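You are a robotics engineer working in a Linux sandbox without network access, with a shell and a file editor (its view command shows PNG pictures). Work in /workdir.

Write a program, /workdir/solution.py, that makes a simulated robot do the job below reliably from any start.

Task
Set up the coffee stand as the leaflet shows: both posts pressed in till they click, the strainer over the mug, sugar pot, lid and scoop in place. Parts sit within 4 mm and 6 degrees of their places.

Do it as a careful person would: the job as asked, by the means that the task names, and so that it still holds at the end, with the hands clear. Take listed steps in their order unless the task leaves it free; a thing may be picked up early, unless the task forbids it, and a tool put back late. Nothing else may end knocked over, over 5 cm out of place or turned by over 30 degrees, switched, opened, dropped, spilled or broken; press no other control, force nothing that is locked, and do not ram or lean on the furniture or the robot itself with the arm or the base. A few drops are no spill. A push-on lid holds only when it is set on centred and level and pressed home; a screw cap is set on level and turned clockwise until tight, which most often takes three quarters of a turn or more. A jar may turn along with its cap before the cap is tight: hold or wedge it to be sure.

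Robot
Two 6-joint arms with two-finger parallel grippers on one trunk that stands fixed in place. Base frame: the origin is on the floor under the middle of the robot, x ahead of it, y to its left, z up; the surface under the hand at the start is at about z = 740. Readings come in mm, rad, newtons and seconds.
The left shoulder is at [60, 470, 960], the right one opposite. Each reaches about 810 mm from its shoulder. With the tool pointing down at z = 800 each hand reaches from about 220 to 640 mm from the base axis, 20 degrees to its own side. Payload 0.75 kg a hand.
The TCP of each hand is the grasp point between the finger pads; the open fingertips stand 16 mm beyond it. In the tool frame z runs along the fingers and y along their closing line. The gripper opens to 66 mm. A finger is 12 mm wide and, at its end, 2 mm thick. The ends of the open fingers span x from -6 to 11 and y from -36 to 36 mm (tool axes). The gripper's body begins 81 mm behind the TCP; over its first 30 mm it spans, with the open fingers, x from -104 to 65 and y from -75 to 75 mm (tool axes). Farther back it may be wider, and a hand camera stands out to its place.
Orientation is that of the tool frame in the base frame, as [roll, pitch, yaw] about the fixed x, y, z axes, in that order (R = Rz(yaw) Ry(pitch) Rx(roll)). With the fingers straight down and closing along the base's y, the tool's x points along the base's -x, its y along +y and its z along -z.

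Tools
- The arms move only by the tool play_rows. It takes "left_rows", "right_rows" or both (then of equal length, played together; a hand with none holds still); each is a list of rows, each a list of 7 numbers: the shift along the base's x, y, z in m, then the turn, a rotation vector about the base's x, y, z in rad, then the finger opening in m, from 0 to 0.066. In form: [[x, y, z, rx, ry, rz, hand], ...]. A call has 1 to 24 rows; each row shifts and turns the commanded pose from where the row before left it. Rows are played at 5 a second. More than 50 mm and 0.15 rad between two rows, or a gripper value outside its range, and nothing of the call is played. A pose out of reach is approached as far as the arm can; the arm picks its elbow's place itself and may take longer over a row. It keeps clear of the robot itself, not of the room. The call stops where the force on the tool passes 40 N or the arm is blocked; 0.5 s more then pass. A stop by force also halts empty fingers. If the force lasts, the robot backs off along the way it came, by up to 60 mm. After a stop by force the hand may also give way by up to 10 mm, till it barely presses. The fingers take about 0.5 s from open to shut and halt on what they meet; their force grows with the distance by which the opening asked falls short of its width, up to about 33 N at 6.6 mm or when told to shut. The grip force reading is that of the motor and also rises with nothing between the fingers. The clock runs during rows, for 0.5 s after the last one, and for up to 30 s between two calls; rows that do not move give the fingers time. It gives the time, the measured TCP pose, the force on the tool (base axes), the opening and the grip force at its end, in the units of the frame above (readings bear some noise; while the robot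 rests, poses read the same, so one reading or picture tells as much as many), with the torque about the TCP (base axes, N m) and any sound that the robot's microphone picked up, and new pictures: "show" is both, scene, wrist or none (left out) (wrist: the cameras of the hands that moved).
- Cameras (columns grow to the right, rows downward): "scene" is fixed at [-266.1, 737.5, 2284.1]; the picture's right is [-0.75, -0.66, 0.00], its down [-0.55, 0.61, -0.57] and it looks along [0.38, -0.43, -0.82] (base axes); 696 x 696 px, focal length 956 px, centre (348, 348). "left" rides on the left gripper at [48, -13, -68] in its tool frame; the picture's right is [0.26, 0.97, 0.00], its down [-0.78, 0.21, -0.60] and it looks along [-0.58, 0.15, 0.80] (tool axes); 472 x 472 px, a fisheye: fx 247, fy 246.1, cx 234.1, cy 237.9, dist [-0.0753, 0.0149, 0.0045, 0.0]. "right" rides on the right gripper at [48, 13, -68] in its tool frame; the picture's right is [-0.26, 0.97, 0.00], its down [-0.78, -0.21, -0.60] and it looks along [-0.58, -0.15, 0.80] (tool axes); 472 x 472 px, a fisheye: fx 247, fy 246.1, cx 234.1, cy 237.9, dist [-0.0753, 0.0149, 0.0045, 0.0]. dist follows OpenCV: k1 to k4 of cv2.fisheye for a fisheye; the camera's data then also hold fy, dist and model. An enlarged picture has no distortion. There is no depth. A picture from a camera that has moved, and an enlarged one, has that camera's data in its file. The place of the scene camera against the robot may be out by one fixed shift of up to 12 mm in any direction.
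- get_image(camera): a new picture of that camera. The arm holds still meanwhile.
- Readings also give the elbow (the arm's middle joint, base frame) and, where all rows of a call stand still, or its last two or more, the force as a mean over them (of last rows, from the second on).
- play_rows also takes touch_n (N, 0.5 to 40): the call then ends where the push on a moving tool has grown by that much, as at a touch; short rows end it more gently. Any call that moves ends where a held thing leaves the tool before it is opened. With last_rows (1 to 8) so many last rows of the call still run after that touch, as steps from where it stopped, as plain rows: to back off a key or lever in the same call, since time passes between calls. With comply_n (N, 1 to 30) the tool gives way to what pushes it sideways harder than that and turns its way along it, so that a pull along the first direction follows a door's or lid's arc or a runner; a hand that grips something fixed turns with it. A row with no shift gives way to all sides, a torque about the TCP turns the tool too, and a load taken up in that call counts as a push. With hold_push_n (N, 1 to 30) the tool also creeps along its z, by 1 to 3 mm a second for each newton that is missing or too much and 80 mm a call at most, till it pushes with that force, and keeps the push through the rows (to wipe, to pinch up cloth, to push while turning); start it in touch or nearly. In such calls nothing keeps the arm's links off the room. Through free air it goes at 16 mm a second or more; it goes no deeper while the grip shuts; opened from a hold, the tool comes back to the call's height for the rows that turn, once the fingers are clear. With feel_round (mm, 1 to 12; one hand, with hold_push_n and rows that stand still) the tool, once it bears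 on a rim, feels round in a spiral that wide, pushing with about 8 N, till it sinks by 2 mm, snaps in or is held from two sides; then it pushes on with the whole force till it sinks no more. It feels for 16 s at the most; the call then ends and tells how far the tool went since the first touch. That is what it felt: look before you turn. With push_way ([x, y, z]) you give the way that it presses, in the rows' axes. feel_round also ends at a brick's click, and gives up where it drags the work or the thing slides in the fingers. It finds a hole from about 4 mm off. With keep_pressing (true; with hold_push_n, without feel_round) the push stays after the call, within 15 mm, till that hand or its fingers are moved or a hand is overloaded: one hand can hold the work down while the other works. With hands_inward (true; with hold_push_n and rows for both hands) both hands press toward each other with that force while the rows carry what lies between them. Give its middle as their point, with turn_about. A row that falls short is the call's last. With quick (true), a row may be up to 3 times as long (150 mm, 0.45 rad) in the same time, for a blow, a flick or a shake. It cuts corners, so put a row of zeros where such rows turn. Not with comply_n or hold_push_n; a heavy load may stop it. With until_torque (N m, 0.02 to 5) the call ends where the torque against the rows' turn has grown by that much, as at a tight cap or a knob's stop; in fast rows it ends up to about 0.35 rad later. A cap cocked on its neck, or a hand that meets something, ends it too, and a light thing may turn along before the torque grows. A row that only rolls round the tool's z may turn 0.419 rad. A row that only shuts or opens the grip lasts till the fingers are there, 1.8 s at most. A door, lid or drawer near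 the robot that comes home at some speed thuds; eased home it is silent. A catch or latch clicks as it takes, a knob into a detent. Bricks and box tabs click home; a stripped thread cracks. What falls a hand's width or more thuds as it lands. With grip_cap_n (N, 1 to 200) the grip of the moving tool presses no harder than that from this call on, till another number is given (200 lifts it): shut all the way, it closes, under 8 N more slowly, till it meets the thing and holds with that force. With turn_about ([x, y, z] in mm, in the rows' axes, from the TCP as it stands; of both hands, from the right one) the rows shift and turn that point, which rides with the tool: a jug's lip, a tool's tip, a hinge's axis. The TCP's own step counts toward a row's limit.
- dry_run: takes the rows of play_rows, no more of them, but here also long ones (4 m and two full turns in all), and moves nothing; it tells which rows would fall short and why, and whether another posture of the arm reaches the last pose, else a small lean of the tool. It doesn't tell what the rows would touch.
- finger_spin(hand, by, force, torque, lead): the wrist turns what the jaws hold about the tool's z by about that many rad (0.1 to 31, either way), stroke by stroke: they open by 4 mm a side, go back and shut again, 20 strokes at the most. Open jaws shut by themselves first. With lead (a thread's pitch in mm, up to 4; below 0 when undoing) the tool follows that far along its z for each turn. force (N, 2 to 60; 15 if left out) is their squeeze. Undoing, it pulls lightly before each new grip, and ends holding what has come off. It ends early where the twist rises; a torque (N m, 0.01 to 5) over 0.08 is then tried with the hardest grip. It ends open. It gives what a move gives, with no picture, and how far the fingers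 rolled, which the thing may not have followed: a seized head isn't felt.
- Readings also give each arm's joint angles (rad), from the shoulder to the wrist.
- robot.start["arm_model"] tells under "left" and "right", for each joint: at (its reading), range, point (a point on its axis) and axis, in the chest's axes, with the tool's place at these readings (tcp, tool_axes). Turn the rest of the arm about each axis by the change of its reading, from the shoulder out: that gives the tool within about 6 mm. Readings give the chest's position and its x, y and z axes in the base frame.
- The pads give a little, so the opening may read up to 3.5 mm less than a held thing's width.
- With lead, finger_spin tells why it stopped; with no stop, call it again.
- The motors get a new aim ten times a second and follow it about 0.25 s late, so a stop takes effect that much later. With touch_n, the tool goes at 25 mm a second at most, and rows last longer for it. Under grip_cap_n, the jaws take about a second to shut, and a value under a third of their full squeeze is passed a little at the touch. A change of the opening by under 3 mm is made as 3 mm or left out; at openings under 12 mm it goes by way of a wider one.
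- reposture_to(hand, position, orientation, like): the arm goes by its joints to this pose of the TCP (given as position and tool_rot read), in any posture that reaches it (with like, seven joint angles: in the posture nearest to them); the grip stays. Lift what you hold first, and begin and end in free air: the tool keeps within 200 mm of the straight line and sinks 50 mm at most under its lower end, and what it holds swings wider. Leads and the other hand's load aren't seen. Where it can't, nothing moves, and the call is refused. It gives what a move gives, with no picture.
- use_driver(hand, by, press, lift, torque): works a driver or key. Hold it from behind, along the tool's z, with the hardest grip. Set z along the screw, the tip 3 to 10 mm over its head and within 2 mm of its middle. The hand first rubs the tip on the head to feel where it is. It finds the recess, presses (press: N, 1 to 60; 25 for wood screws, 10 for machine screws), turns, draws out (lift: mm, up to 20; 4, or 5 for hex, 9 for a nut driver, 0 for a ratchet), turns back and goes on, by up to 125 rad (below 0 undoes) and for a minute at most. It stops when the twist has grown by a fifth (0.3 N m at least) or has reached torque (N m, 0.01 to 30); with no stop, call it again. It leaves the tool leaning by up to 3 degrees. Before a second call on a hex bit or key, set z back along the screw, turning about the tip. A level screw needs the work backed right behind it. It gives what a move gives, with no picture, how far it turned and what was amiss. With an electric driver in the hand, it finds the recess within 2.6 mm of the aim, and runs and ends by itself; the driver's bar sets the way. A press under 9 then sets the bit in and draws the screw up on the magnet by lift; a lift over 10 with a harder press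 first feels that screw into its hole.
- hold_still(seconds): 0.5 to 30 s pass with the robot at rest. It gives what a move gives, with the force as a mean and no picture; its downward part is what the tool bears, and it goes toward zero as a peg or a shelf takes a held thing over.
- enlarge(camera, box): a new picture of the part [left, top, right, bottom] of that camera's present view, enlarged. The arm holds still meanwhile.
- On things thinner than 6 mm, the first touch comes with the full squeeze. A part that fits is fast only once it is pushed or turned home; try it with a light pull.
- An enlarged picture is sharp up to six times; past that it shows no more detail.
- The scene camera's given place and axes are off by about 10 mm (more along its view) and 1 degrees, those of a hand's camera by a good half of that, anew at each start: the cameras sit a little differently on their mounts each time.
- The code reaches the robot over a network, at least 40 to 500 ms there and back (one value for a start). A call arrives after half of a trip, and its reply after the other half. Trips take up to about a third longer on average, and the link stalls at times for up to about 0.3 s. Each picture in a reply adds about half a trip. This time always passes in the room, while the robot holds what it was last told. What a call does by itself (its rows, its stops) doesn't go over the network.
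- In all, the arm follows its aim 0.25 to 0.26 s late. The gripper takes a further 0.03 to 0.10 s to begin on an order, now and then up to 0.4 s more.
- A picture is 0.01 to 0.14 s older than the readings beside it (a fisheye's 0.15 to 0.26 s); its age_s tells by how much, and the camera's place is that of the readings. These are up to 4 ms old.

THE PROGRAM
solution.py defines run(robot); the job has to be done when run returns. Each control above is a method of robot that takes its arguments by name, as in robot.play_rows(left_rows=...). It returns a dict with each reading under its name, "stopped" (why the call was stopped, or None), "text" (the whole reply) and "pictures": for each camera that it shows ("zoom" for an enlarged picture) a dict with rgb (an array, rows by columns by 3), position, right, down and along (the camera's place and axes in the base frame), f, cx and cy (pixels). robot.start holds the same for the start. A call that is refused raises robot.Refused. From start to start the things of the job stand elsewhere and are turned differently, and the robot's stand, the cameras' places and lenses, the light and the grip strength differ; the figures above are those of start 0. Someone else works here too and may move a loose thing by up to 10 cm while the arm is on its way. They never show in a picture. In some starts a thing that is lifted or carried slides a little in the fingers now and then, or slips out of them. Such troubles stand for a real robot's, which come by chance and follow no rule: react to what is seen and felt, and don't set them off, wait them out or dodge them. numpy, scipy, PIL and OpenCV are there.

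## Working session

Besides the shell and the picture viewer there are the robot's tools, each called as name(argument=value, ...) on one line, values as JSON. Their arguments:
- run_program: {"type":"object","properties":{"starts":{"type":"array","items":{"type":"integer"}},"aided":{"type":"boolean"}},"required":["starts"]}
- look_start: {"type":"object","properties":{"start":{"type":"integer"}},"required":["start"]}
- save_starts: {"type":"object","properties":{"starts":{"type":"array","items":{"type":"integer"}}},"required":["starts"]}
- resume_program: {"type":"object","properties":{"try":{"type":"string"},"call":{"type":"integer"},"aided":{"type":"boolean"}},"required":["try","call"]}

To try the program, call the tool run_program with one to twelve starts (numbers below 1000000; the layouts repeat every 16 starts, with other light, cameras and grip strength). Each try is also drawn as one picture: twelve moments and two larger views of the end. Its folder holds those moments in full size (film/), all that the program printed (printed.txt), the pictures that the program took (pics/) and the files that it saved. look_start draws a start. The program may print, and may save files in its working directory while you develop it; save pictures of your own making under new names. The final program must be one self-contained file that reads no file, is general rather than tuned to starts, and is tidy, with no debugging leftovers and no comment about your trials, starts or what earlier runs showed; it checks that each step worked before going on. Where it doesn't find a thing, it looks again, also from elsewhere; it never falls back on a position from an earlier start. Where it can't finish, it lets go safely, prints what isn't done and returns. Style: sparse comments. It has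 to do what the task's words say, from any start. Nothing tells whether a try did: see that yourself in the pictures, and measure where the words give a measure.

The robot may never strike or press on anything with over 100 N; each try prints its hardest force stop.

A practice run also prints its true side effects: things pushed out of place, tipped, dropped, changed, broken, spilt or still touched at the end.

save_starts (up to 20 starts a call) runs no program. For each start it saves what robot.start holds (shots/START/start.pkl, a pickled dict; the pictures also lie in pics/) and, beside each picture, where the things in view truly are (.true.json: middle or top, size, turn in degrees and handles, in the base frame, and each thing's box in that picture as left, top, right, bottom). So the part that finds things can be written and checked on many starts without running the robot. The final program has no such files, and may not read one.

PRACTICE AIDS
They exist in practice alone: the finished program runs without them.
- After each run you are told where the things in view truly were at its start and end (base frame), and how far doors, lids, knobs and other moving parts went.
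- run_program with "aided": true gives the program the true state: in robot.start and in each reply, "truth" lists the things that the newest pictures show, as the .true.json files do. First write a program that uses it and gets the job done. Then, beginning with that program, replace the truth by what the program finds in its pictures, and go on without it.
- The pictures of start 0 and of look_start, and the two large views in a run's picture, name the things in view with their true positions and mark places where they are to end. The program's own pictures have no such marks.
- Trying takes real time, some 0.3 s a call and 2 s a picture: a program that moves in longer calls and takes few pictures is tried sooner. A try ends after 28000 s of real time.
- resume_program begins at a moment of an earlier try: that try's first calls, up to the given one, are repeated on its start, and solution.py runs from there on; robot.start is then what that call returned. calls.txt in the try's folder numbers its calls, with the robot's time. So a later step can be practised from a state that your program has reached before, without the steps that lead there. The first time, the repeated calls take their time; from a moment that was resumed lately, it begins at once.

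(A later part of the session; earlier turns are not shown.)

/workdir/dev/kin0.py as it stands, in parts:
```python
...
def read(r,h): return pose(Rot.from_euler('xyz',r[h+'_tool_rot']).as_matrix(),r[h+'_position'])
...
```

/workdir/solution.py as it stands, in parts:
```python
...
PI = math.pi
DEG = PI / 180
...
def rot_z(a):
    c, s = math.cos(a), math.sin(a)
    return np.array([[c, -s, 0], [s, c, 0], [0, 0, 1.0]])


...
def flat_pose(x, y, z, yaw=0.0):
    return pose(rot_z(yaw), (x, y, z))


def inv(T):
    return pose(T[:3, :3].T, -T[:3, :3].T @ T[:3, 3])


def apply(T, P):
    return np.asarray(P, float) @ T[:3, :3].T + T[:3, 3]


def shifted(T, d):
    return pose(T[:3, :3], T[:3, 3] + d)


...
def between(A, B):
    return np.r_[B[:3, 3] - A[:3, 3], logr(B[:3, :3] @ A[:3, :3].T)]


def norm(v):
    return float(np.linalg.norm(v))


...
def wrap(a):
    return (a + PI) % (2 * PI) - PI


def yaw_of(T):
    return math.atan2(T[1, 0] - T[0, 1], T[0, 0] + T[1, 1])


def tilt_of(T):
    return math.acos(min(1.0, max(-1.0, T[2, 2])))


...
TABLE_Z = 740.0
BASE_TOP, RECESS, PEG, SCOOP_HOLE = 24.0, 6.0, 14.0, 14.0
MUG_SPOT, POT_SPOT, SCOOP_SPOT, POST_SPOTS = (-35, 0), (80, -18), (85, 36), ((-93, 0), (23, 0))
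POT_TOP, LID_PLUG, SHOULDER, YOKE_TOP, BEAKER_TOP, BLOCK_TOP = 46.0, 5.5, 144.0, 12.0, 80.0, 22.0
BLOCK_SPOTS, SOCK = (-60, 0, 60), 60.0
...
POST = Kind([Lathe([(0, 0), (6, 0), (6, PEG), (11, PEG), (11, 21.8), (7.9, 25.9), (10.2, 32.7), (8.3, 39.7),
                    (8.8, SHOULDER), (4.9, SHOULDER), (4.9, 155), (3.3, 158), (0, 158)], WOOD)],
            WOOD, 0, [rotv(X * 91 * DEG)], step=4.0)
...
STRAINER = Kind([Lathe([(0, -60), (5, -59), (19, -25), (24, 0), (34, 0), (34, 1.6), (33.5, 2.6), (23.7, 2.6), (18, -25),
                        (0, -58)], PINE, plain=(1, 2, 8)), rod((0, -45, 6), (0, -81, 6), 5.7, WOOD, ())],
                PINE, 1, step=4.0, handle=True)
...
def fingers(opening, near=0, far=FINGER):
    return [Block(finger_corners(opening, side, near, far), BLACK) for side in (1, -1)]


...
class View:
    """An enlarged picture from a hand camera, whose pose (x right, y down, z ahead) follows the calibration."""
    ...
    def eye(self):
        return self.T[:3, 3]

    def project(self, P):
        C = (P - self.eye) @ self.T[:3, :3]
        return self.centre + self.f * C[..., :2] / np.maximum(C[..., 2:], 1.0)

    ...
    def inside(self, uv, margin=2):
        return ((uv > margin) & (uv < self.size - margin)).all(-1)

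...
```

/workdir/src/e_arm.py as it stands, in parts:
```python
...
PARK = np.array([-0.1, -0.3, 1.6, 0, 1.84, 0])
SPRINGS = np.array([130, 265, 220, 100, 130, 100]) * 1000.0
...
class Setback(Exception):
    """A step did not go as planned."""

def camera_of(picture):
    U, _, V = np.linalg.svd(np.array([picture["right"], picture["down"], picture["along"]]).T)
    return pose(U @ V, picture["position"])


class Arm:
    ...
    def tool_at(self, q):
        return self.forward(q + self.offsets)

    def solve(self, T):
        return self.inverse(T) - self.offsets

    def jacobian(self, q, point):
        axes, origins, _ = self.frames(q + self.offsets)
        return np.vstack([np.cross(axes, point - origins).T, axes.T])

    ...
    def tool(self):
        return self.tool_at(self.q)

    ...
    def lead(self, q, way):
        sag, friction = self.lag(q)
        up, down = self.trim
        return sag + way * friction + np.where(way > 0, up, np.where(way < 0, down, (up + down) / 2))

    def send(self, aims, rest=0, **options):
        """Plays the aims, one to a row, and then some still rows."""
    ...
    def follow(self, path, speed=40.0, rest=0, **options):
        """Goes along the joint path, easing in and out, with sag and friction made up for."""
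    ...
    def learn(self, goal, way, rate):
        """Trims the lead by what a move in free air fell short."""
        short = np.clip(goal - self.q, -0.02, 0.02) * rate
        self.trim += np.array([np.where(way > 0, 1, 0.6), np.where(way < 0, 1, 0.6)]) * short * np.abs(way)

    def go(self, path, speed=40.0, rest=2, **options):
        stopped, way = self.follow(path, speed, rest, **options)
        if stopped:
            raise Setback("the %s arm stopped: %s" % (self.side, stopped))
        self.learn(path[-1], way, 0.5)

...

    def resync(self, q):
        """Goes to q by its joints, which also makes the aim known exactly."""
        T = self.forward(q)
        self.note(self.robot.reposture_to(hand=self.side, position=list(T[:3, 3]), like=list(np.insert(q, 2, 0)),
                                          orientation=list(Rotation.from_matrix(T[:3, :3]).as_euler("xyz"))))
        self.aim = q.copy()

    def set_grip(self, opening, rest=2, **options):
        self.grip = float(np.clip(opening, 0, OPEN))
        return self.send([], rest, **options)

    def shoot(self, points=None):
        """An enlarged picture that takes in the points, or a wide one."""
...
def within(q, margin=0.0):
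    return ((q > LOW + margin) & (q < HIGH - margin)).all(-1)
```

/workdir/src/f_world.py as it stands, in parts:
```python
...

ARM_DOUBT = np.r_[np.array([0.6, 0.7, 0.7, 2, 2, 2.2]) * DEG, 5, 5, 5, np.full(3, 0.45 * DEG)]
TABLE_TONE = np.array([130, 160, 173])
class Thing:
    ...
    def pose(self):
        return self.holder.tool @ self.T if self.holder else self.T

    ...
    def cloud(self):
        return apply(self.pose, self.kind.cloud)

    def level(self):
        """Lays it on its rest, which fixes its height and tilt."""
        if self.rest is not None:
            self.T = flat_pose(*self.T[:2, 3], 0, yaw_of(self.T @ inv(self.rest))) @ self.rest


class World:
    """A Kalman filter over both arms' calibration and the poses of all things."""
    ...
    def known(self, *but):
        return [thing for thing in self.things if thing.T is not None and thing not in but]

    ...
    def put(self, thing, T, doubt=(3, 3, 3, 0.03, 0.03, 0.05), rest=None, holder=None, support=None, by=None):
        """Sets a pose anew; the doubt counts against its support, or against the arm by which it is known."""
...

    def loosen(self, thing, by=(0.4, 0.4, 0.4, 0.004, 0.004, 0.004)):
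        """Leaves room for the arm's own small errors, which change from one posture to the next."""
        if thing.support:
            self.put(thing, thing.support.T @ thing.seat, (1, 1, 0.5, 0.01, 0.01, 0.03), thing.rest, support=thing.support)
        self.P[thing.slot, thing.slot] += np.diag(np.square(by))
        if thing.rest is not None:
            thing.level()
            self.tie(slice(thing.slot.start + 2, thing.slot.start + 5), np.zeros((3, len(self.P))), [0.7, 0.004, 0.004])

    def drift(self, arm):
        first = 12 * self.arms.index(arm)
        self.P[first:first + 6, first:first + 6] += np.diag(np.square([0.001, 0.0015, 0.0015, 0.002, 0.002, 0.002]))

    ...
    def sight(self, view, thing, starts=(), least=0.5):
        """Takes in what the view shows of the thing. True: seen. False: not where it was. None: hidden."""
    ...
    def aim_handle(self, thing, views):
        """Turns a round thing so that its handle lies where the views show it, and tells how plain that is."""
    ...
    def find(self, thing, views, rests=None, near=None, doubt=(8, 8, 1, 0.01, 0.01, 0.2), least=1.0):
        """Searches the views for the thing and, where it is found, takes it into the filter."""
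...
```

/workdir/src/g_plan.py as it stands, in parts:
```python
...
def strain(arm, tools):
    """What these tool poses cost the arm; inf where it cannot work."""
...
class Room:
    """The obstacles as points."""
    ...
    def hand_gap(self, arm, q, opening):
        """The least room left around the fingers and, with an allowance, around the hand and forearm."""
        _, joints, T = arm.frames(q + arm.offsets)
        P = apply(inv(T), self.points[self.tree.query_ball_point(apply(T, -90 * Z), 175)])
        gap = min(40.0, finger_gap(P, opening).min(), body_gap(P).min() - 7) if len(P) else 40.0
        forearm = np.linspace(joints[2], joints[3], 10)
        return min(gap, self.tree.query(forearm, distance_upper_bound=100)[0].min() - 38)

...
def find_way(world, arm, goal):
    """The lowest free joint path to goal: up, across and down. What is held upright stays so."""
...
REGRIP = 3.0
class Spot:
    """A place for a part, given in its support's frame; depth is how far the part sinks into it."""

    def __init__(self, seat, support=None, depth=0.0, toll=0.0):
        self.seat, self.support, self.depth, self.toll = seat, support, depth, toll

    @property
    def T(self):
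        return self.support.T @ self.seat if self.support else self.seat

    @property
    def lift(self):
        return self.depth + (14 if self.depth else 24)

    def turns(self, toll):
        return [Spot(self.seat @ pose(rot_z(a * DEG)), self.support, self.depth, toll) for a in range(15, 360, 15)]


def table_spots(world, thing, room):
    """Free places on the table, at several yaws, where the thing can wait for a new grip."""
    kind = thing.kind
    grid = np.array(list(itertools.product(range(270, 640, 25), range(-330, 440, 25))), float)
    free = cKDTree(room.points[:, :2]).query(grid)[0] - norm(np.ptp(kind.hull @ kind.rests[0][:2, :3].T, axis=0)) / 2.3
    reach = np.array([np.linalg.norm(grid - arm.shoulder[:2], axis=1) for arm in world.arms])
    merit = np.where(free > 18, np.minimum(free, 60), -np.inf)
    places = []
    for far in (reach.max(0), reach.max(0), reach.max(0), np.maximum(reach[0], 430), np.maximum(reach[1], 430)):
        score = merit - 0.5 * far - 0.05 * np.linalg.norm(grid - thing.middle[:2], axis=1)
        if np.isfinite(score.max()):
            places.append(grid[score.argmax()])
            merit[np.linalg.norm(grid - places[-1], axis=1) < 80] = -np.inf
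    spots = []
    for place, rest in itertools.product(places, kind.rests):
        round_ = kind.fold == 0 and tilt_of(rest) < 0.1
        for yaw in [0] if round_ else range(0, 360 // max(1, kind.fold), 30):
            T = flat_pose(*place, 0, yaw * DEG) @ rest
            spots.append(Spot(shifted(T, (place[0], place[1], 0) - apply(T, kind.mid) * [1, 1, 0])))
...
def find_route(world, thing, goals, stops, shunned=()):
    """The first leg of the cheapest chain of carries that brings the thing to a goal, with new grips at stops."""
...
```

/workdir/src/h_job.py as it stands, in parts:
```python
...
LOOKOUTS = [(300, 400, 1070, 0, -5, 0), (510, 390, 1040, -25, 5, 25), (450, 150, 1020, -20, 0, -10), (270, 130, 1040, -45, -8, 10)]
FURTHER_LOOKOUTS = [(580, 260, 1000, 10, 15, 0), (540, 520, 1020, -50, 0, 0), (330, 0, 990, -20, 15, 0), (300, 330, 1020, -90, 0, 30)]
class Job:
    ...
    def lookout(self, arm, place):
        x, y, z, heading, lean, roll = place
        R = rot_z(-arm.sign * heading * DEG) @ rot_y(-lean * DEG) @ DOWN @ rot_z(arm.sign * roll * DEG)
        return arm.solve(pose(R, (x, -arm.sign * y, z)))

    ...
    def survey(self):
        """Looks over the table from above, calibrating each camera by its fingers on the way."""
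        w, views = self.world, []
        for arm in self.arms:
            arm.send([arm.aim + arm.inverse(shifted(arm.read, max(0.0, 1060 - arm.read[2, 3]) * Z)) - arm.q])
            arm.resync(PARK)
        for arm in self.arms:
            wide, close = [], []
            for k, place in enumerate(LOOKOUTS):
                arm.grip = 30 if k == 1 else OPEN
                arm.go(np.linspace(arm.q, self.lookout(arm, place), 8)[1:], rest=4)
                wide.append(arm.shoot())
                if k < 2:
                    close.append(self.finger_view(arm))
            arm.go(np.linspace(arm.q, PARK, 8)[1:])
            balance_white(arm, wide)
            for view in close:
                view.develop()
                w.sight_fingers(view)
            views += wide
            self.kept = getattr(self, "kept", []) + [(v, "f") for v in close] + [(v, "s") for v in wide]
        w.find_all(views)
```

```bash
cd /workdir && python3 - <<'E'
import re
def sub(f,a,b,n=1):
    s=open(f).read(); assert s.count(a)>=1,(f,a); open(f,'w').write(s.replace(a,b,n))
sub('src/e_arm.py','''    def resync(self, q):''','''    def glide(self, T, speed=12.0, rest=3, **options):
        path = self.line(T)
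        if not within(path).all():
            raise Setback("the %s arm cannot reach that far" % self.side)
        self.go(path, speed, rest, **options)

    def inch(self, point, move, rest=3, learn=0.6, **options):
        """Shifts a point, given in the tool frame, by a short way. The wrist's joints stick, so they are left alone."""
        dq = np.r_[np.linalg.solve(self.jacobian(self.q, apply(self.tool, point))[:3, :3], move), 0, 0, 0]
        way, goal = np.sign(dq) * (np.abs(dq) > 0.0005), self.q + dq
        aim = np.where(way != 0, goal + self.lead(goal, way), self.aim)
        count = math.ceil(norm(move) / 4)
        stopped = self.send(np.linspace(self.aim, aim, count + 1)[1:], rest, **options)
        if not stopped:
            self.learn(goal, way, learn)
        return stopped

    def settle(self, T, point=(0, 0, 0), near=0.5, tilt=0.015):
        """Brings the tool to T, and then the point, given in the tool frame, closer still."""
        for _ in range(3):
            miss = between(self.tool, T)
            if norm(miss[:3]) > 5 or norm(miss[3:]) > tilt:
                self.glide(T)
        for _ in range(5):
            miss = apply(T, point) - apply(self.tool, point)
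            if norm(miss * [1, 1, 0.5]) > near:
                self.inch(point, miss)

    def press(self, T, point, force, rows=4, rest=2):
        """Aims past T by as much as the joints give when the point pushes with that force."""
        q = self.solve(T)
        give = self.jacobian(q, apply(T, point))[:3].T @ force / SPRINGS
        return self.send(np.linspace(self.aim, q + give + self.lead(q, np.sign(give)), rows + 1)[1:], rest)

    def resync(self, q):''')
sub('src/f_world.py','''    def loosen(self''','''    def slacken(self, thing, by):
        """Leaves room for a held thing to have shifted and turned between the pads."""
        A = np.eye(6)
        A[:3, 3:] = np.cross(np.eye(3), thing.T[:3, 3]).T
        self.P[thing.slot, thing.slot] += A @ np.diag(np.square(by)) @ A.T

    def loosen(self''')
sub('src/f_world.py','np.array([0.6, 0.7, 0.7, 2, 2, 2.2])','np.array([1.0, 0.9, 0.9, 2, 2, 2.2])')
s=open('src/h_job.py').read()
s=s.replace('''            self.kept = getattr(self, "kept", []) + [(v, "f") for v in close] + [(v, "s") for v in wide]\n''','')
s+='''
    # ------------------------------------------------------------ going and looking

    def park(self, arm):
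        if np.abs(arm.q - PARK).max() > 0.1:
            arm.go(find_way(self.world, arm, PARK), rest=0)
            arm.resync(PARK)

    def travel(self, arm, T):
        q = arm.solve(T)
        if not within(q):
            raise Setback("the %s arm cannot reach that far" % arm.side)
        self.park(self.arms[arm is self.arms[0]])
        arm.go(find_way(self.world, arm, q), rest=4)
        self.world.drift(arm)

    def above(self, arm, T, heights):
        """The first of these heights over T that the arm reaches with room to spare."""
        room = Room(self.world)
        for height in heights:
            U = shifted(T, height * Z)
            if np.isfinite(strain(arm, U)) and room.hand_gap(arm, arm.solve(U), arm.grip) > 8:
                return U
        return T

    def frame(self, arm, *clouds, margin=8.0):
        P = np.vstack(clouds)
        return arm.shoot(np.vstack([P + d for d in np.vstack([np.eye(3), -np.eye(3)]) * margin]))

    def check_scene(self, view, *but):
        """Looks anew for each thing in the view that is not where it was."""
        w = self.world
        for thing in w.known(*but, w.leaflet, w.beaker):
            if not thing.holder and view.inside(view.project(thing.middle), 25) and w.sight(view, thing) is False:
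                if thing.fit.quality < 0.3 and not thing.support:
                    w.find(thing, [view], near=thing.middle, least=1.3)

    def search(self, thing):
        """Looks over the table for a thing that has gone from its place."""
        w, near = self.world, None if thing.T is None else thing.middle
        thing.T = thing.holder = thing.support = None
        thing.depth = 0.0
        stands = [(arm, self.lookout(arm, place)) for arm in self.arms if not arm.held for place in LOOKOUTS + FURTHER_LOOKOUTS]
        if near is not None:
            stands.sort(key=lambda s: norm((apply(s[0].tool_at(s[1]), (-80, 0, 280)) - near)[:2]))
        for arm, q in stands:
            self.travel(arm, arm.tool_at(q))
            if w.find(thing, [arm.shoot()], least=1.2):
                return
        raise Setback("the %s is nowhere to be seen" % thing.name)

    def watch(self, arm, thing, margin):
        """A close look at a thing that is about to be taken."""
        w, before = self.world, thing.T
        view = self.frame(arm, thing.cloud, margin=margin)
        seen = w.sight(view, thing)
        if seen is False:
            if not w.find(thing, [view, arm.shoot()], [thing.rest] if thing.rest is not None else None, thing.middle):
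                raise Lost(thing)
        if seen and thing.kind.handle:
            w.aim_handle(thing, [view])
        change = between(before, thing.T)
        if norm(change[:3]) > 25 or (thing.kind.fold and norm(change[3:]) > 0.25):
            raise Replan("the %s lies elsewhere" % thing.name)

    def watch_held(self, arm, view):
        """Updates where the held thing sits in the fingers."""
        w, thing = self.world, arm.held
        w.slacken(thing, (0.3, 0.1, 0.3, 0.003, 0.008, 0.003))
        if w.sight(view, thing) is False:
            w.slacken(thing, (4, 0.5, 6, 0.04, 0.2, 0.06))
            return w.sight(view, thing)
        return True

    # ------------------------------------------------------------ taking and leaving

    def pick(self, thing, leg):
        w, arm, grip = self.world, leg.arm, leg.grip
        local = inv(thing.T) @ leg.pick

        def target(back):
            return thing.T @ local @ pose(p=-back * Z)

        arm.grip = grip.opening
        self.travel(arm, self.above(arm, target(grip.standoff), (80, 55, 30)))
        self.check_scene(arm.shoot(), thing)
        self.watch(arm, thing, 20)
        self.travel(arm, target(grip.standoff))
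        self.watch(arm, thing, 8)
        arm.settle(target(grip.standoff), near=1.5, tilt=0.03)
        arm.glide(target(12), touch_n=15)
        self.watch(arm, thing, 5)
        arm.glide(target(0), 5, touch_n=15)
        arm.settle(target(0), near=1.0, tilt=0.05)
        arm.set_grip(0, 5)
        if abs(arm.opening - grip.width + 1) > 4 or arm.opening < 0.3:
            width = arm.opening
            arm.set_grip(grip.opening, 3)
            arm.glide(target(grip.standoff))
            raise Setback("the fingers shut to %.0f mm on the %s" % (width, thing.name))
        T = inv(arm.tool) @ thing.T
        T[1, 3] -= (T @ local)[1, 3]
        lift = Spot(thing.T, None, thing.depth).lift
        w.put(thing, T, np.full(6, 1e-3), holder=arm)
        w.slacken(thing, (1.5, 0.7, 1.5, 0.04, 0.05, 0.04))
        arm.held, thing.grip, thing.depth = thing, grip, 0.0
        arm.glide(shifted(arm.tool, lift * Z), 8)
        self.watch_held(arm, self.frame(arm, thing.cloud))

    def place(self, thing, leg):
        w, arm, spot = self.world, leg.arm, leg.spot
        twist = inv(spot.T) @ leg.drop @ thing.T

        def target(up):
            return shifted(spot.T @ twist, up * Z) @ inv(thing.T)

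        def look(wide=False):
            ring = apply(spot.T, [(x, y, spot.depth) for x in (-40, 40) for y in (-40, 40)])
            low = thing.cloud[thing.cloud[:, 2] < thing.cloud[:, 2].min() + 70]
            view = arm.shoot() if wide else self.frame(arm, low, ring)
            self.watch_held(arm, view)
            for support in spot.guides:
                if w.sight(view, support) is False and wide:
                    raise Lost(support)

        self.travel(arm, self.above(arm, target(spot.lift), (30, 15)))
        if spot.support:
            look(True)
            look()
            arm.settle(target(spot.depth + 9), thing.T[:3, 3], 1.0)
            look()
            self.insert(arm, thing, spot, target, look)
        else:
            self.watch_held(arm, self.frame(arm, thing.cloud))
            arm.glide(target(6))
            arm.follow(arm.line(target(-2.5)), 4, 2)
        self.let_go(arm, spot)

    def insert(self, arm, thing, spot, target, look):
        def height():
            return thing.pose[2, 3] - spot.T[2, 3]

        foot = thing.T[:3, 3]
        entry = spot.depth if thing.kind is not STRAINER else 20
        arm.settle(target(entry + 3), foot)
        look()
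        foot = thing.T[:3, 3]
        arm.settle(target(entry + 3), foot, 0.4, 0.025)
        arm.inch(foot, -8 * Z, learn=0)
        note("entry", height(), arm.force)
        if height() > entry - 2.5:
            arm.send([], 10, hold_push_n=6, feel_round=4, push_way=[0, 0, -1])
            note("felt", height(), arm.force, arm.heard[-500:])
            arm.aim = arm.q + arm.lead(arm.q, np.zeros(6))
        down = shifted(target(0), (thing.pose[:3, 3] - spot.T[:3, 3]) * [1, 1, 0])
        arm.follow(arm.line(shifted(down, -2 * Z)), 4, 2)
        note("down", height(), arm.force)
        if thing.kind is POST:
            arm.heard = ""
            for force in (12, 20, 28, 35):
                stopped = arm.press(down, foot, -force * Z)
                note("press", force, height(), arm.force, stopped, "click" in arm.heard)
                if "click" in arm.heard or stopped:
                    break
            note(arm.heard[-700:])
            arm.press(arm.tool, foot, -2 * Z)
        look()
        note("seen", between(spot.T, thing.pose))

    def let_go(self, arm, spot):
        w, thing = self.world, arm.held
        T, grip = thing.pose, thing.grip
        arm.set_grip(grip.opening, 4)
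        arm.held = None
        w.put(thing, T, (1, 1, 1, 0.03, 0.03, 0.04), support=spot.support, by=arm)
        thing.depth = spot.depth
        if not spot.support:
            thing.rest = min(thing.kind.rests, key=lambda rest: -rest[2, :3] @ T[2, :3])
            thing.level()
        arm.glide(arm.tool @ pose(p=-grip.standoff * Z), 8, 4)
        view = self.frame(arm, thing.cloud, margin=25)
        if spot.support:
            for support in spot.guides:
                w.sight(view, support)
            w.P[thing.slot, thing.slot] += np.diag(np.square([1, 1, 2, 0.05, 0.05, 0.05]))
        w.sight(view, thing)

    # ------------------------------------------------------------ the steps

    def plan(self, thing, goal, shunned):
        w, stops = self.world, []
        leg = find_route(w, thing, [goal], [], shunned)
        if leg and leg.cost < REGRIP + 0.3:
            return leg
        if thing.kind is STRAINER:
            stops += Spot(flat_pose(*w.beaker.T[:2, 3], TABLE_Z + BEAKER_TOP), None, SOCK).turns(0)
        elif thing.kind is not POST:
            stops += table_spots(w, thing, Room(w, thing))
        if thing.kind.fold == 1:
            stops += goal.turns(0)
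        return find_route(w, thing, [goal], stops, shunned) or leg

    def bring(self, thing, goal):
        shunned = []
        for _ in range(14):
            leg = None
            try:
                if thing.T is None:
                    self.search(thing)
                if not thing.holder and goal.holds(thing):
                    return True
                leg = self.plan(thing, goal, shunned)
                if not leg:
                    return False
                if thing.holder:
                    self.place(thing, leg)
                else:
                    self.pick(thing, leg)
            except Lost as lost:
                note("lost", lost.args[0].name)
                self.search(lost.args[0])
            except Replan as replan:
                note(replan)
            except Setback as setback:
                note(setback)
                if leg:
                    shunned.append((leg.arm, leg.drop if thing.holder else leg.pick))
        return False

    def steps(self):
        w, floor = self.world, BASE_TOP - RECESS
        yield w.mug, Spot(flat_pose(*MUG_SPOT, floor), w.base, RECESS)
        yield w.pot, Spot(flat_pose(*POT_SPOT, floor), w.base, RECESS)
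        yield w.lid, Spot(flat_pose(0, 0, POT_TOP - LID_PLUG), w.pot, LID_PLUG)
        yield w.scoop, Spot(flat_pose(*SCOOP_SPOT, BASE_TOP - SCOOP_HOLE), w.base, SCOOP_HOLE)
        holes = [Spot(flat_pose(*hole, BASE_TOP - PEG), w.base, PEG) for hole in POST_SPOTS]
        holes.sort(key=lambda hole: -norm(hole.T[:3, 3] - self.arms[0].shoulder))
        posts = sorted((w.post_a, w.post_b), key=lambda post: norm(post.middle - self.arms[0].shoulder))
        yield from zip(posts, holes)
        yield w.yoke, Bridge(w.base, posts)
        turn = PI * round((yaw_of(w.base.T) - yaw_of(w.yoke.T)) / PI)
        yield w.strainer, Spot(flat_pose(0, 0, YOKE_TOP, turn), w.yoke, SOCK)


def run(robot):
    job = Job(robot)
    job.survey()
    for thing, goal in job.steps():
        done = job.bring(thing, goal)
        note("=====", thing.name, done)
        if any(arm.held for arm in job.arms):
            return
    for arm in job.arms:
        job.park(arm)
'''
open('src/h_job.py','w').write(s)
sub('src/e_arm.py','''def camera_of(''','''class Replan(Setback):
    """Things are not where the plan took them to be."""


class Lost(Setback):
    """A thing has gone from view."""


def camera_of(''')
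sub('src/g_plan.py','''    def turns(self, toll):
        return [Spot(self.seat @ pose(rot_z(a * DEG)), self.support, self.depth, toll) for a in range(15, 360, 15)]
''','''    @property
    def guides(self):
        """The things by which the spot is aimed at."""
        return [thing for thing in (self.support.support, self.support) if thing] if self.support else []

    def turns(self, toll):
        return [Spot(self.seat @ pose(rot_z(a * DEG)), self.support, self.depth, toll) for a in range(15, 360, 15)]

    def holds(self, thing, mm=3.0, degrees=4.5):
        T, fold = inv(self.T) @ thing.pose, thing.kind.fold
        twist = abs(wrap(yaw_of(T) * fold)) / max(1, fold)
        return norm(T[:3, 3]) < mm and max(tilt_of(T), twist) < degrees * DEG


class Bridge(Spot):
    """The yoke's place, on the shoulders of the two posts as they stand."""

    def __init__(self, base, posts):
        super().__init__(np.eye(4), base, 14.0)
        self.posts = posts

    @property
    def T(self):
        a, b = (apply(post.T, (SHOULDER + 8) * Z) for post in self.posts)
        return flat_pose(*((a + b) / 2 - 8 * Z), math.atan2(b[1] - a[1], b[0] - a[0]))

    @property
    def guides(self):
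        return [self.support] + self.posts
''')
E
cat > dev/dbg.py <<'E'


# ======== debugging wrapper
import pickle, time as _time, traceback
np.set_printoptions(suppress=True, linewidth=250, precision=1)
_S = dict(clock=0.0, calls=0, snaps=[], truth={}, pic=None, replies=[])
_NAMES={'stand base':'base','coffee scoop':'scoop','enamel mug':'mug','sugar pot':'pot','sugar pot lid':'lid','ring yoke':'yoke','flannel strainer':'strainer','turned post':'post','strainer beaker':'beaker','yoke rest':'rest','peg block':'block'}
def note(*a):
    line = ' '.join((f'{x:.1f}' if isinstance(x, float) else str(x)).replace('\n', ' | ') for x in a)
    with open('log.txt', 'a') as f: f.write(f"{_S['clock']:6.1f} #{_S['calls']} {line}\n")
    if line.startswith('====='): print(f"{_S['clock']:.0f}", line[6:], end='; ')
class _Robot:
    def __init__(s, r): s._r = r; s.start = r.start; s.Refused = r.Refused
    def __getattr__(s, n):
        f = getattr(s._r, n)
        def g(**k):
            try: rep = f(**k)
            except Exception as e:
                note('REFUSED', n, e); raise
            _S['calls'] += 1; _S['clock'] = rep.get('clock', _S['clock'])
            if rep.get('truth'): _S['truth'] = rep['truth']
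            if rep.get('stopped'): note('STOP', n, rep['stopped'])
            for l in rep['text'].split('\n'):
                if any(x in l for x in ('sound', 'heard', 'thud', 'click', 'reach')): note('TEXT', l[:200])
            _S['replies'].append((n, k, {a: b for a, b in rep.items() if a != 'pictures'}, {c: {a: b for a, b in p.items() if a != 'rgb'} for c, p in (rep.get('pictures') or {}).items()}))
            return rep
        return g
_view_init = View.__init__
def _vi(s, p, a):
    _view_init(s, p, a); s.call = _S['calls']; s.truth = _S['truth']
View.__init__ = _vi
def _state(w):
    return dict(P=w.P.astype(np.float32), arms=[(a.offsets.copy(), a.camera.copy(), a.white, a.q.copy(), a.opening, a.grip) for a in w.arms],
                things={t.name: (t.T, t.rest, t.holder and t.holder.side, t.support and t.support.name, t.seat, t.depth) for t in w.things})
def _err(view, t):
    c = [x for x in view.truth if _NAMES.get(x['name']) == t.name.split('_')[0]]
    if not c or t.T is None: return ''
    m = apply(t.pose, {'mug': (0, -10, 28), 'strainer': (0, -24, -24)}.get(t.name, t.kind.mid)); x = min(c, key=lambda x: norm(m - x['centre']))
    return f"err{m - x['centre']} true{x['centre']} yaw{x['yaw']:.0f}/{yaw_of(t.pose) / DEG:.0f} tilt{x['tilt']}/{tilt_of(t.pose) / DEG:.0f}"
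_sight = World.sight
def _si(w, view, t, *a, **k):
    st = _state(w); A = inv(view.arm.tool_at(view.q)) @ t.T if not t.holder else t.T
    r = _sight(w, view, t, *a, **k)
    B = inv(view.arm.tool_at(view.q)) @ t.T if not t.holder else t.T; d = between(A, B); R = view.tool[:3, :3]
    _S['snaps'].append((view.call, t.name, view.arm.side, view.q, view.opening, view.f, view.centre, st, t.fit.T, r))
    note(f"   see {t.name}{'*' * bool(t.holder)} p{view.call} {r} q{t.fit.quality:.2f} c{t.fit.cover:.0f} d{R @ d[:3]}{R @ d[3:] / DEG}", _err(view, t))
    return r
World.sight = _si
def _wrap(cls, name, fmt):
    f = getattr(cls, name)
    def g(*a, **k):
        t = _time.process_time(); r = f(*a, **k); note(fmt(r, *a, **k), f'[{_time.process_time() - t:.1f}s]'); return r
    setattr(cls, name, g)
_wrap(World, 'find', lambda r, w, t, *a, **k: f"  find {t.name} {r} {getattr(t, 'worth', 0):.2f}")
_wrap(Job, 'plan', lambda r, j, t, *a, **k: f"PLAN {t.name} " + ('none' if not r else f"{r.arm.side} cost{r.cost:.1f} w{r.grip.width} gc{r.grip.cost:.1f} lean{math.acos(-r.pick[2, 2]) / DEG:.0f}>{math.acos(-r.drop[2, 2]) / DEG:.0f} to {r.spot.support and r.spot.support.name}{r.spot.T[:3, 3]}"))
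_wrap(Arm, 'settle', lambda r, a, T, p=(0, 0, 0), *x, **k: f"  settle {apply(T, p) - apply(a.tool, p)}{between(a.tool, T)[3:] / DEG} f{a.force}")
_wrap(Arm, 'set_grip', lambda r, a, o, *x, **k: f"  grip {o} -> {a.opening:.1f} f{a.force}")
_run = run
def run(robot):
    try: _run(_Robot(robot))
    except Exception: note(traceback.format_exc()); print(traceback.format_exc()[-600:])
    finally: pickle.dump(_S, open('dbg.pkl', 'wb'))
E
cat > dev/mk.sh <<'E'
cd /workdir; cat src/*.py dev/dbg.py $* > solution.py; python3 -c "import ast;ast.parse(open('solution.py').read())"
E
sh dev/mk.sh
```

```text
(no output)
```

run_program(starts=[1,9,14,15], aided=true)

```text
start 1: the program ran to its end; ended at 741 s after 434 calls; force stops 1, the hardest at 42 N; side effects: none; picture: runs/011_start1/film.png
truly, at the start (base frame, mm): stand base middle [398.0, 32.0, 752.0], turned -6.0 degrees; coffee scoop middle [662.0, 350.0, 746.0], turned 35.0 degrees; enamel mug middle [428.0, -101.0, 768.0], turned -122.0 degrees; sugar pot middle [479.0, -387.0, 763.0], turned 140.0 degrees; sugar pot lid middle [624.0, 67.0, 753.0], turned -119.0 degrees; ring yoke middle [315.0, 281.0, 746.0], turned 144.0 degrees; flannel strainer middle [566.0, -243.0, 796.0], turned -23.0 degrees; turned post middle [547.0, 436.0, 827.0], turned -87.0 degrees; turned post middle [550.0, 376.0, 827.0], turned -87.0 degrees; yoke rest middle [465.0, 300.0, 746.0], turned -90.0 degrees; peg block middle [550.0, 376.0, 751.0], turned -87.0 degrees; strainer beaker middle [576.0, -221.0, 780.0], turned -93.0 degrees
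truly, at the end (base frame, mm): stand base middle [397.0, 30.0, 752.0], turned -7.0 degrees; coffee scoop middle [486.0, 56.0, 800.0], turned -7.0 degrees; enamel mug middle [362.0, 25.0, 786.0], turned -8.0 degrees; sugar pot middle [473.0, 1.0, 781.0], turned 71.0 degrees; sugar pot lid middle [474.0, 1.0, 811.0], turned -152.0 degrees; ring yoke middle [315.0, 281.0, 746.0], turned 144.0 degrees; flannel strainer middle [566.0, -243.0, 796.0], turned -23.0 degrees; turned post middle [420.0, 28.0, 829.0], turned -129.0 degrees; turned post middle [549.0, 374.0, 827.0], turned -87.0 degrees; strainer beaker middle [576.0, -221.0, 780.0], turned -93.0 degrees
117 mug True; 198 pot True; 345 lid True; 567 scoop True; 
<run_path>.Lost: <<run_path>.Thing object at 0x7fcd5158d8b0>

During handling of the above exception, another exception occurred:

Traceback (most recent call last):
  File "solution.py", line 1868, in run
    try: _run(_Robot(robot))
         ~~~~^^^^^^^^^^^^^^^
  File "solution.py", line 1803, in run
    done = job.bring(thing, goal)
  File "solution.py", line 1775, in bring
    self.search(lost.args[0])
    ~~~~~~~~~~~^^^^^^^^^^^^^^
  File "solution.py", line 1604, in search
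    raise Setback("the %s is nowhere to be seen" % thing.name)
<run_path>.Setback: the post_b is nowhere to be seen

start 9: the program ran to its end; ended at 1599 s after 815 calls; force stops 0; side effects: none; picture: runs/011_start9/film.png
truly, at the start (base frame, mm): stand base middle [488.0, -18.0, 752.0], turned -13.0 degrees; coffee scoop middle [484.0, 97.0, 746.0], turned 79.0 degrees; enamel mug middle [421.0, -295.0, 768.0], turned 114.0 degrees; sugar pot middle [625.0, -423.0, 763.0], turned -148.0 degrees; sugar pot lid middle [276.0, -313.0, 753.0], turned 18.0 degrees; ring yoke middle [336.0, 290.0, 746.0], turned 82.0 degrees; flannel strainer middle [576.0, -278.0, 796.0], turned 19.0 degrees; turned post middle [562.0, 321.0, 827.0], turned -82.0 degrees; turned post middle [570.0, 262.0, 827.0], turned -82.0 degrees; strainer beaker middle [569.0, -255.0, 780.0], turned -51.0 degrees; yoke rest middle [465.0, 200.0, 746.0], turned -90.0 degrees
truly, at the end (base frame, mm): stand base middle [471.0, -18.0, 752.0], turned -19.0 degrees; coffee scoop middle [284.0, -103.0, 746.0], turned -2.0 degrees; enamel mug middle [435.0, -17.0, 786.0], turned -19.0 degrees; sugar pot middle [686.0, -120.0, 764.0], turned -95.0 degrees; sugar pot lid middle [276.0, -313.0, 753.0], turned 18.0 degrees; ring yoke middle [469.0, 319.0, 752.0], turned -65.0 degrees; flannel strainer middle [576.0, -278.0, 796.0], turned 19.0 degrees; turned post middle [493.0, -25.0, 829.0], turned -27.0 degrees; turned post middle [383.0, 11.0, 829.0], turned -117.0 degrees
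142 mug True; 226 pot True; 353 lid False; 774 scoop False; 864 post_a False; 1233 post_b False; 1594 yoke False; 1594 strainer False;

start 14: the program ran to its end; ended at 582 s after 321 calls; force stops 0; side effects: none; picture: runs/011_start14/film.png
truly, at the start (base frame, mm): stand base middle [449.0, 149.0, 752.0], turned -12.0 degrees; coffee scoop middle [664.0, 436.0, 746.0], turned 171.0 degrees; enamel mug middle [631.0, 136.0, 768.0], turned -16.0 degrees; sugar pot middle [327.0, -13.0, 763.0], turned 117.0 degrees; sugar pot lid middle [424.0, -164.0, 753.0], turned -61.0 degrees; ring yoke middle [306.0, 388.0, 746.0], turned -136.0 degrees; flannel strainer middle [528.0, -33.0, 796.0], turned -56.0 degrees; turned post middle [609.0, 421.0, 827.0], turned -76.0 degrees; turned post middle [623.0, 362.0, 827.0], turned -76.0 degrees; strainer beaker middle [548.0, -20.0, 780.0], turned -126.0 degrees; yoke rest middle [465.0, 400.0, 746.0], turned -90.0 degrees; peg block middle [623.0, 362.0, 751.0], turned -76.0 degrees
truly, at the end (base frame, mm): stand base middle [444.0, 153.0, 752.0], turned -12.0 degrees; coffee scoop middle [535.0, 170.0, 800.0], turned -12.0 degrees; enamel mug middle [408.0, 149.0, 786.0], turned -11.0 degrees; sugar pot middle [518.0, 119.0, 781.0], turned 130.0 degrees; sugar pot lid middle [519.0, 119.0, 811.0], turned 124.0 degrees; ring yoke middle [306.0, 388.0, 746.0], turned -136.0 degrees; flannel strainer middle [528.0, -33.0, 796.0], turned -56.0 degrees; turned post middle [466.0, 148.0, 829.0], turned -100.0 degrees; turned post middle [623.0, 362.0, 827.0], turned -76.0 degrees; yoke rest middle [465.0, 400.0, 746.0], turned -90.0 degrees
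116 mug True; 203 pot True; 302 lid True; 421 scoop True; 
<run_path>.Lost: <<run_path>.Thing object at 0x7ffa8998d8b0>

During handling of the above exception, another exception occurred:

Traceback (most recent call last):
  File "solution.py", line 1868, in run
    try: _run(_Robot(robot))
         ~~~~^^^^^^^^^^^^^^^
  File "solution.py", line 1803, in run
    done = job.bring(thing, goal)
  File "solution.py", line 1775, in bring
    self.search(lost.args[0])
    ~~~~~~~~~~~^^^^^^^^^^^^^^
  File "solution.py", line 1604, in search
    raise Setback("the %s is nowhere to be seen" % thing.name)
<run_path>.Setback: the post_b is nowhere to be seen

start 15: the program ran to its end; ended at 675 s after 365 calls; force stops 0; side effects: none; picture: runs/011_start15/film.png
truly, at the start (base frame, mm): stand base middle [410.0, 34.0, 752.0], turned -167.0 degrees; coffee scoop middle [395.0, 166.0, 746.0], turned -99.0 degrees; enamel mug middle [325.0, -414.0, 768.0], turned 159.0 degrees; sugar pot middle [338.0, -256.0, 763.0], turned 142.0 degrees; sugar pot lid middle [420.0, -252.0, 753.0], turned -179.0 degrees; ring yoke middle [610.0, 65.0, 746.0], turned 103.0 degrees; flannel strainer middle [597.0, -245.0, 796.0], turned -49.0 degrees; turned post middle [639.0, 356.0, 827.0], turned -85.0 degrees; turned post middle [644.0, 296.0, 827.0], turned -85.0 degrees; strainer beaker middle [615.0, -229.0, 780.0], turned -119.0 degrees; yoke rest middle [465.0, 250.0, 746.0], turned -90.0 degrees
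truly, at the end (base frame, mm): stand base middle [410.0, 34.0, 752.0], turned -167.0 degrees; coffee scoop middle [336.0, -21.0, 800.0], turned -167.0 degrees; enamel mug middle [442.0, 53.0, 786.0], turned -167.0 degrees; sugar pot middle [329.0, 34.0, 781.0], turned -60.0 degrees; sugar pot lid middle [329.0, 34.0, 811.0], turned -12.0 degrees; ring yoke middle [610.0, 65.0, 746.0], turned 103.0 degrees; flannel strainer middle [597.0, -245.0, 796.0], turned -49.0 degrees; turned post middle [500.0, 56.0, 829.0], turned -127.0 degrees; turned post middle [387.0, 29.0, 829.0], turned -117.0 degrees; strainer beaker middle [615.0, -229.0, 780.0], turned -119.0 degrees
134 mug True; 189 pot True; 256 lid True; 412 scoop True; 494 post_a False; 
<run_path>.Lost: <<run_path>.Thing object at 0x7fc5d97958b0>

During handling of the above exception, another exception occurred:

Traceback (most recent call last):
  File "solution.py", line 1868, in run
    try: _run(_Robot(robot))
         ~~~~^^^^^^^^^^^^^^^
  File "solution.py", line 1803, in run
    done = job.bring(thing, goal)
  File "solution.py", line 1775, in bring
    self.search(lost.args[0])
    ~~~~~~~~~~~^^^^^^^^^^^^^^
  File "solution.py", line 1604, in search
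    raise Setback("the %s is nowhere to be seen" % thing.name)
<run_path>.Setback: the post_b is nowhere to be seen
```

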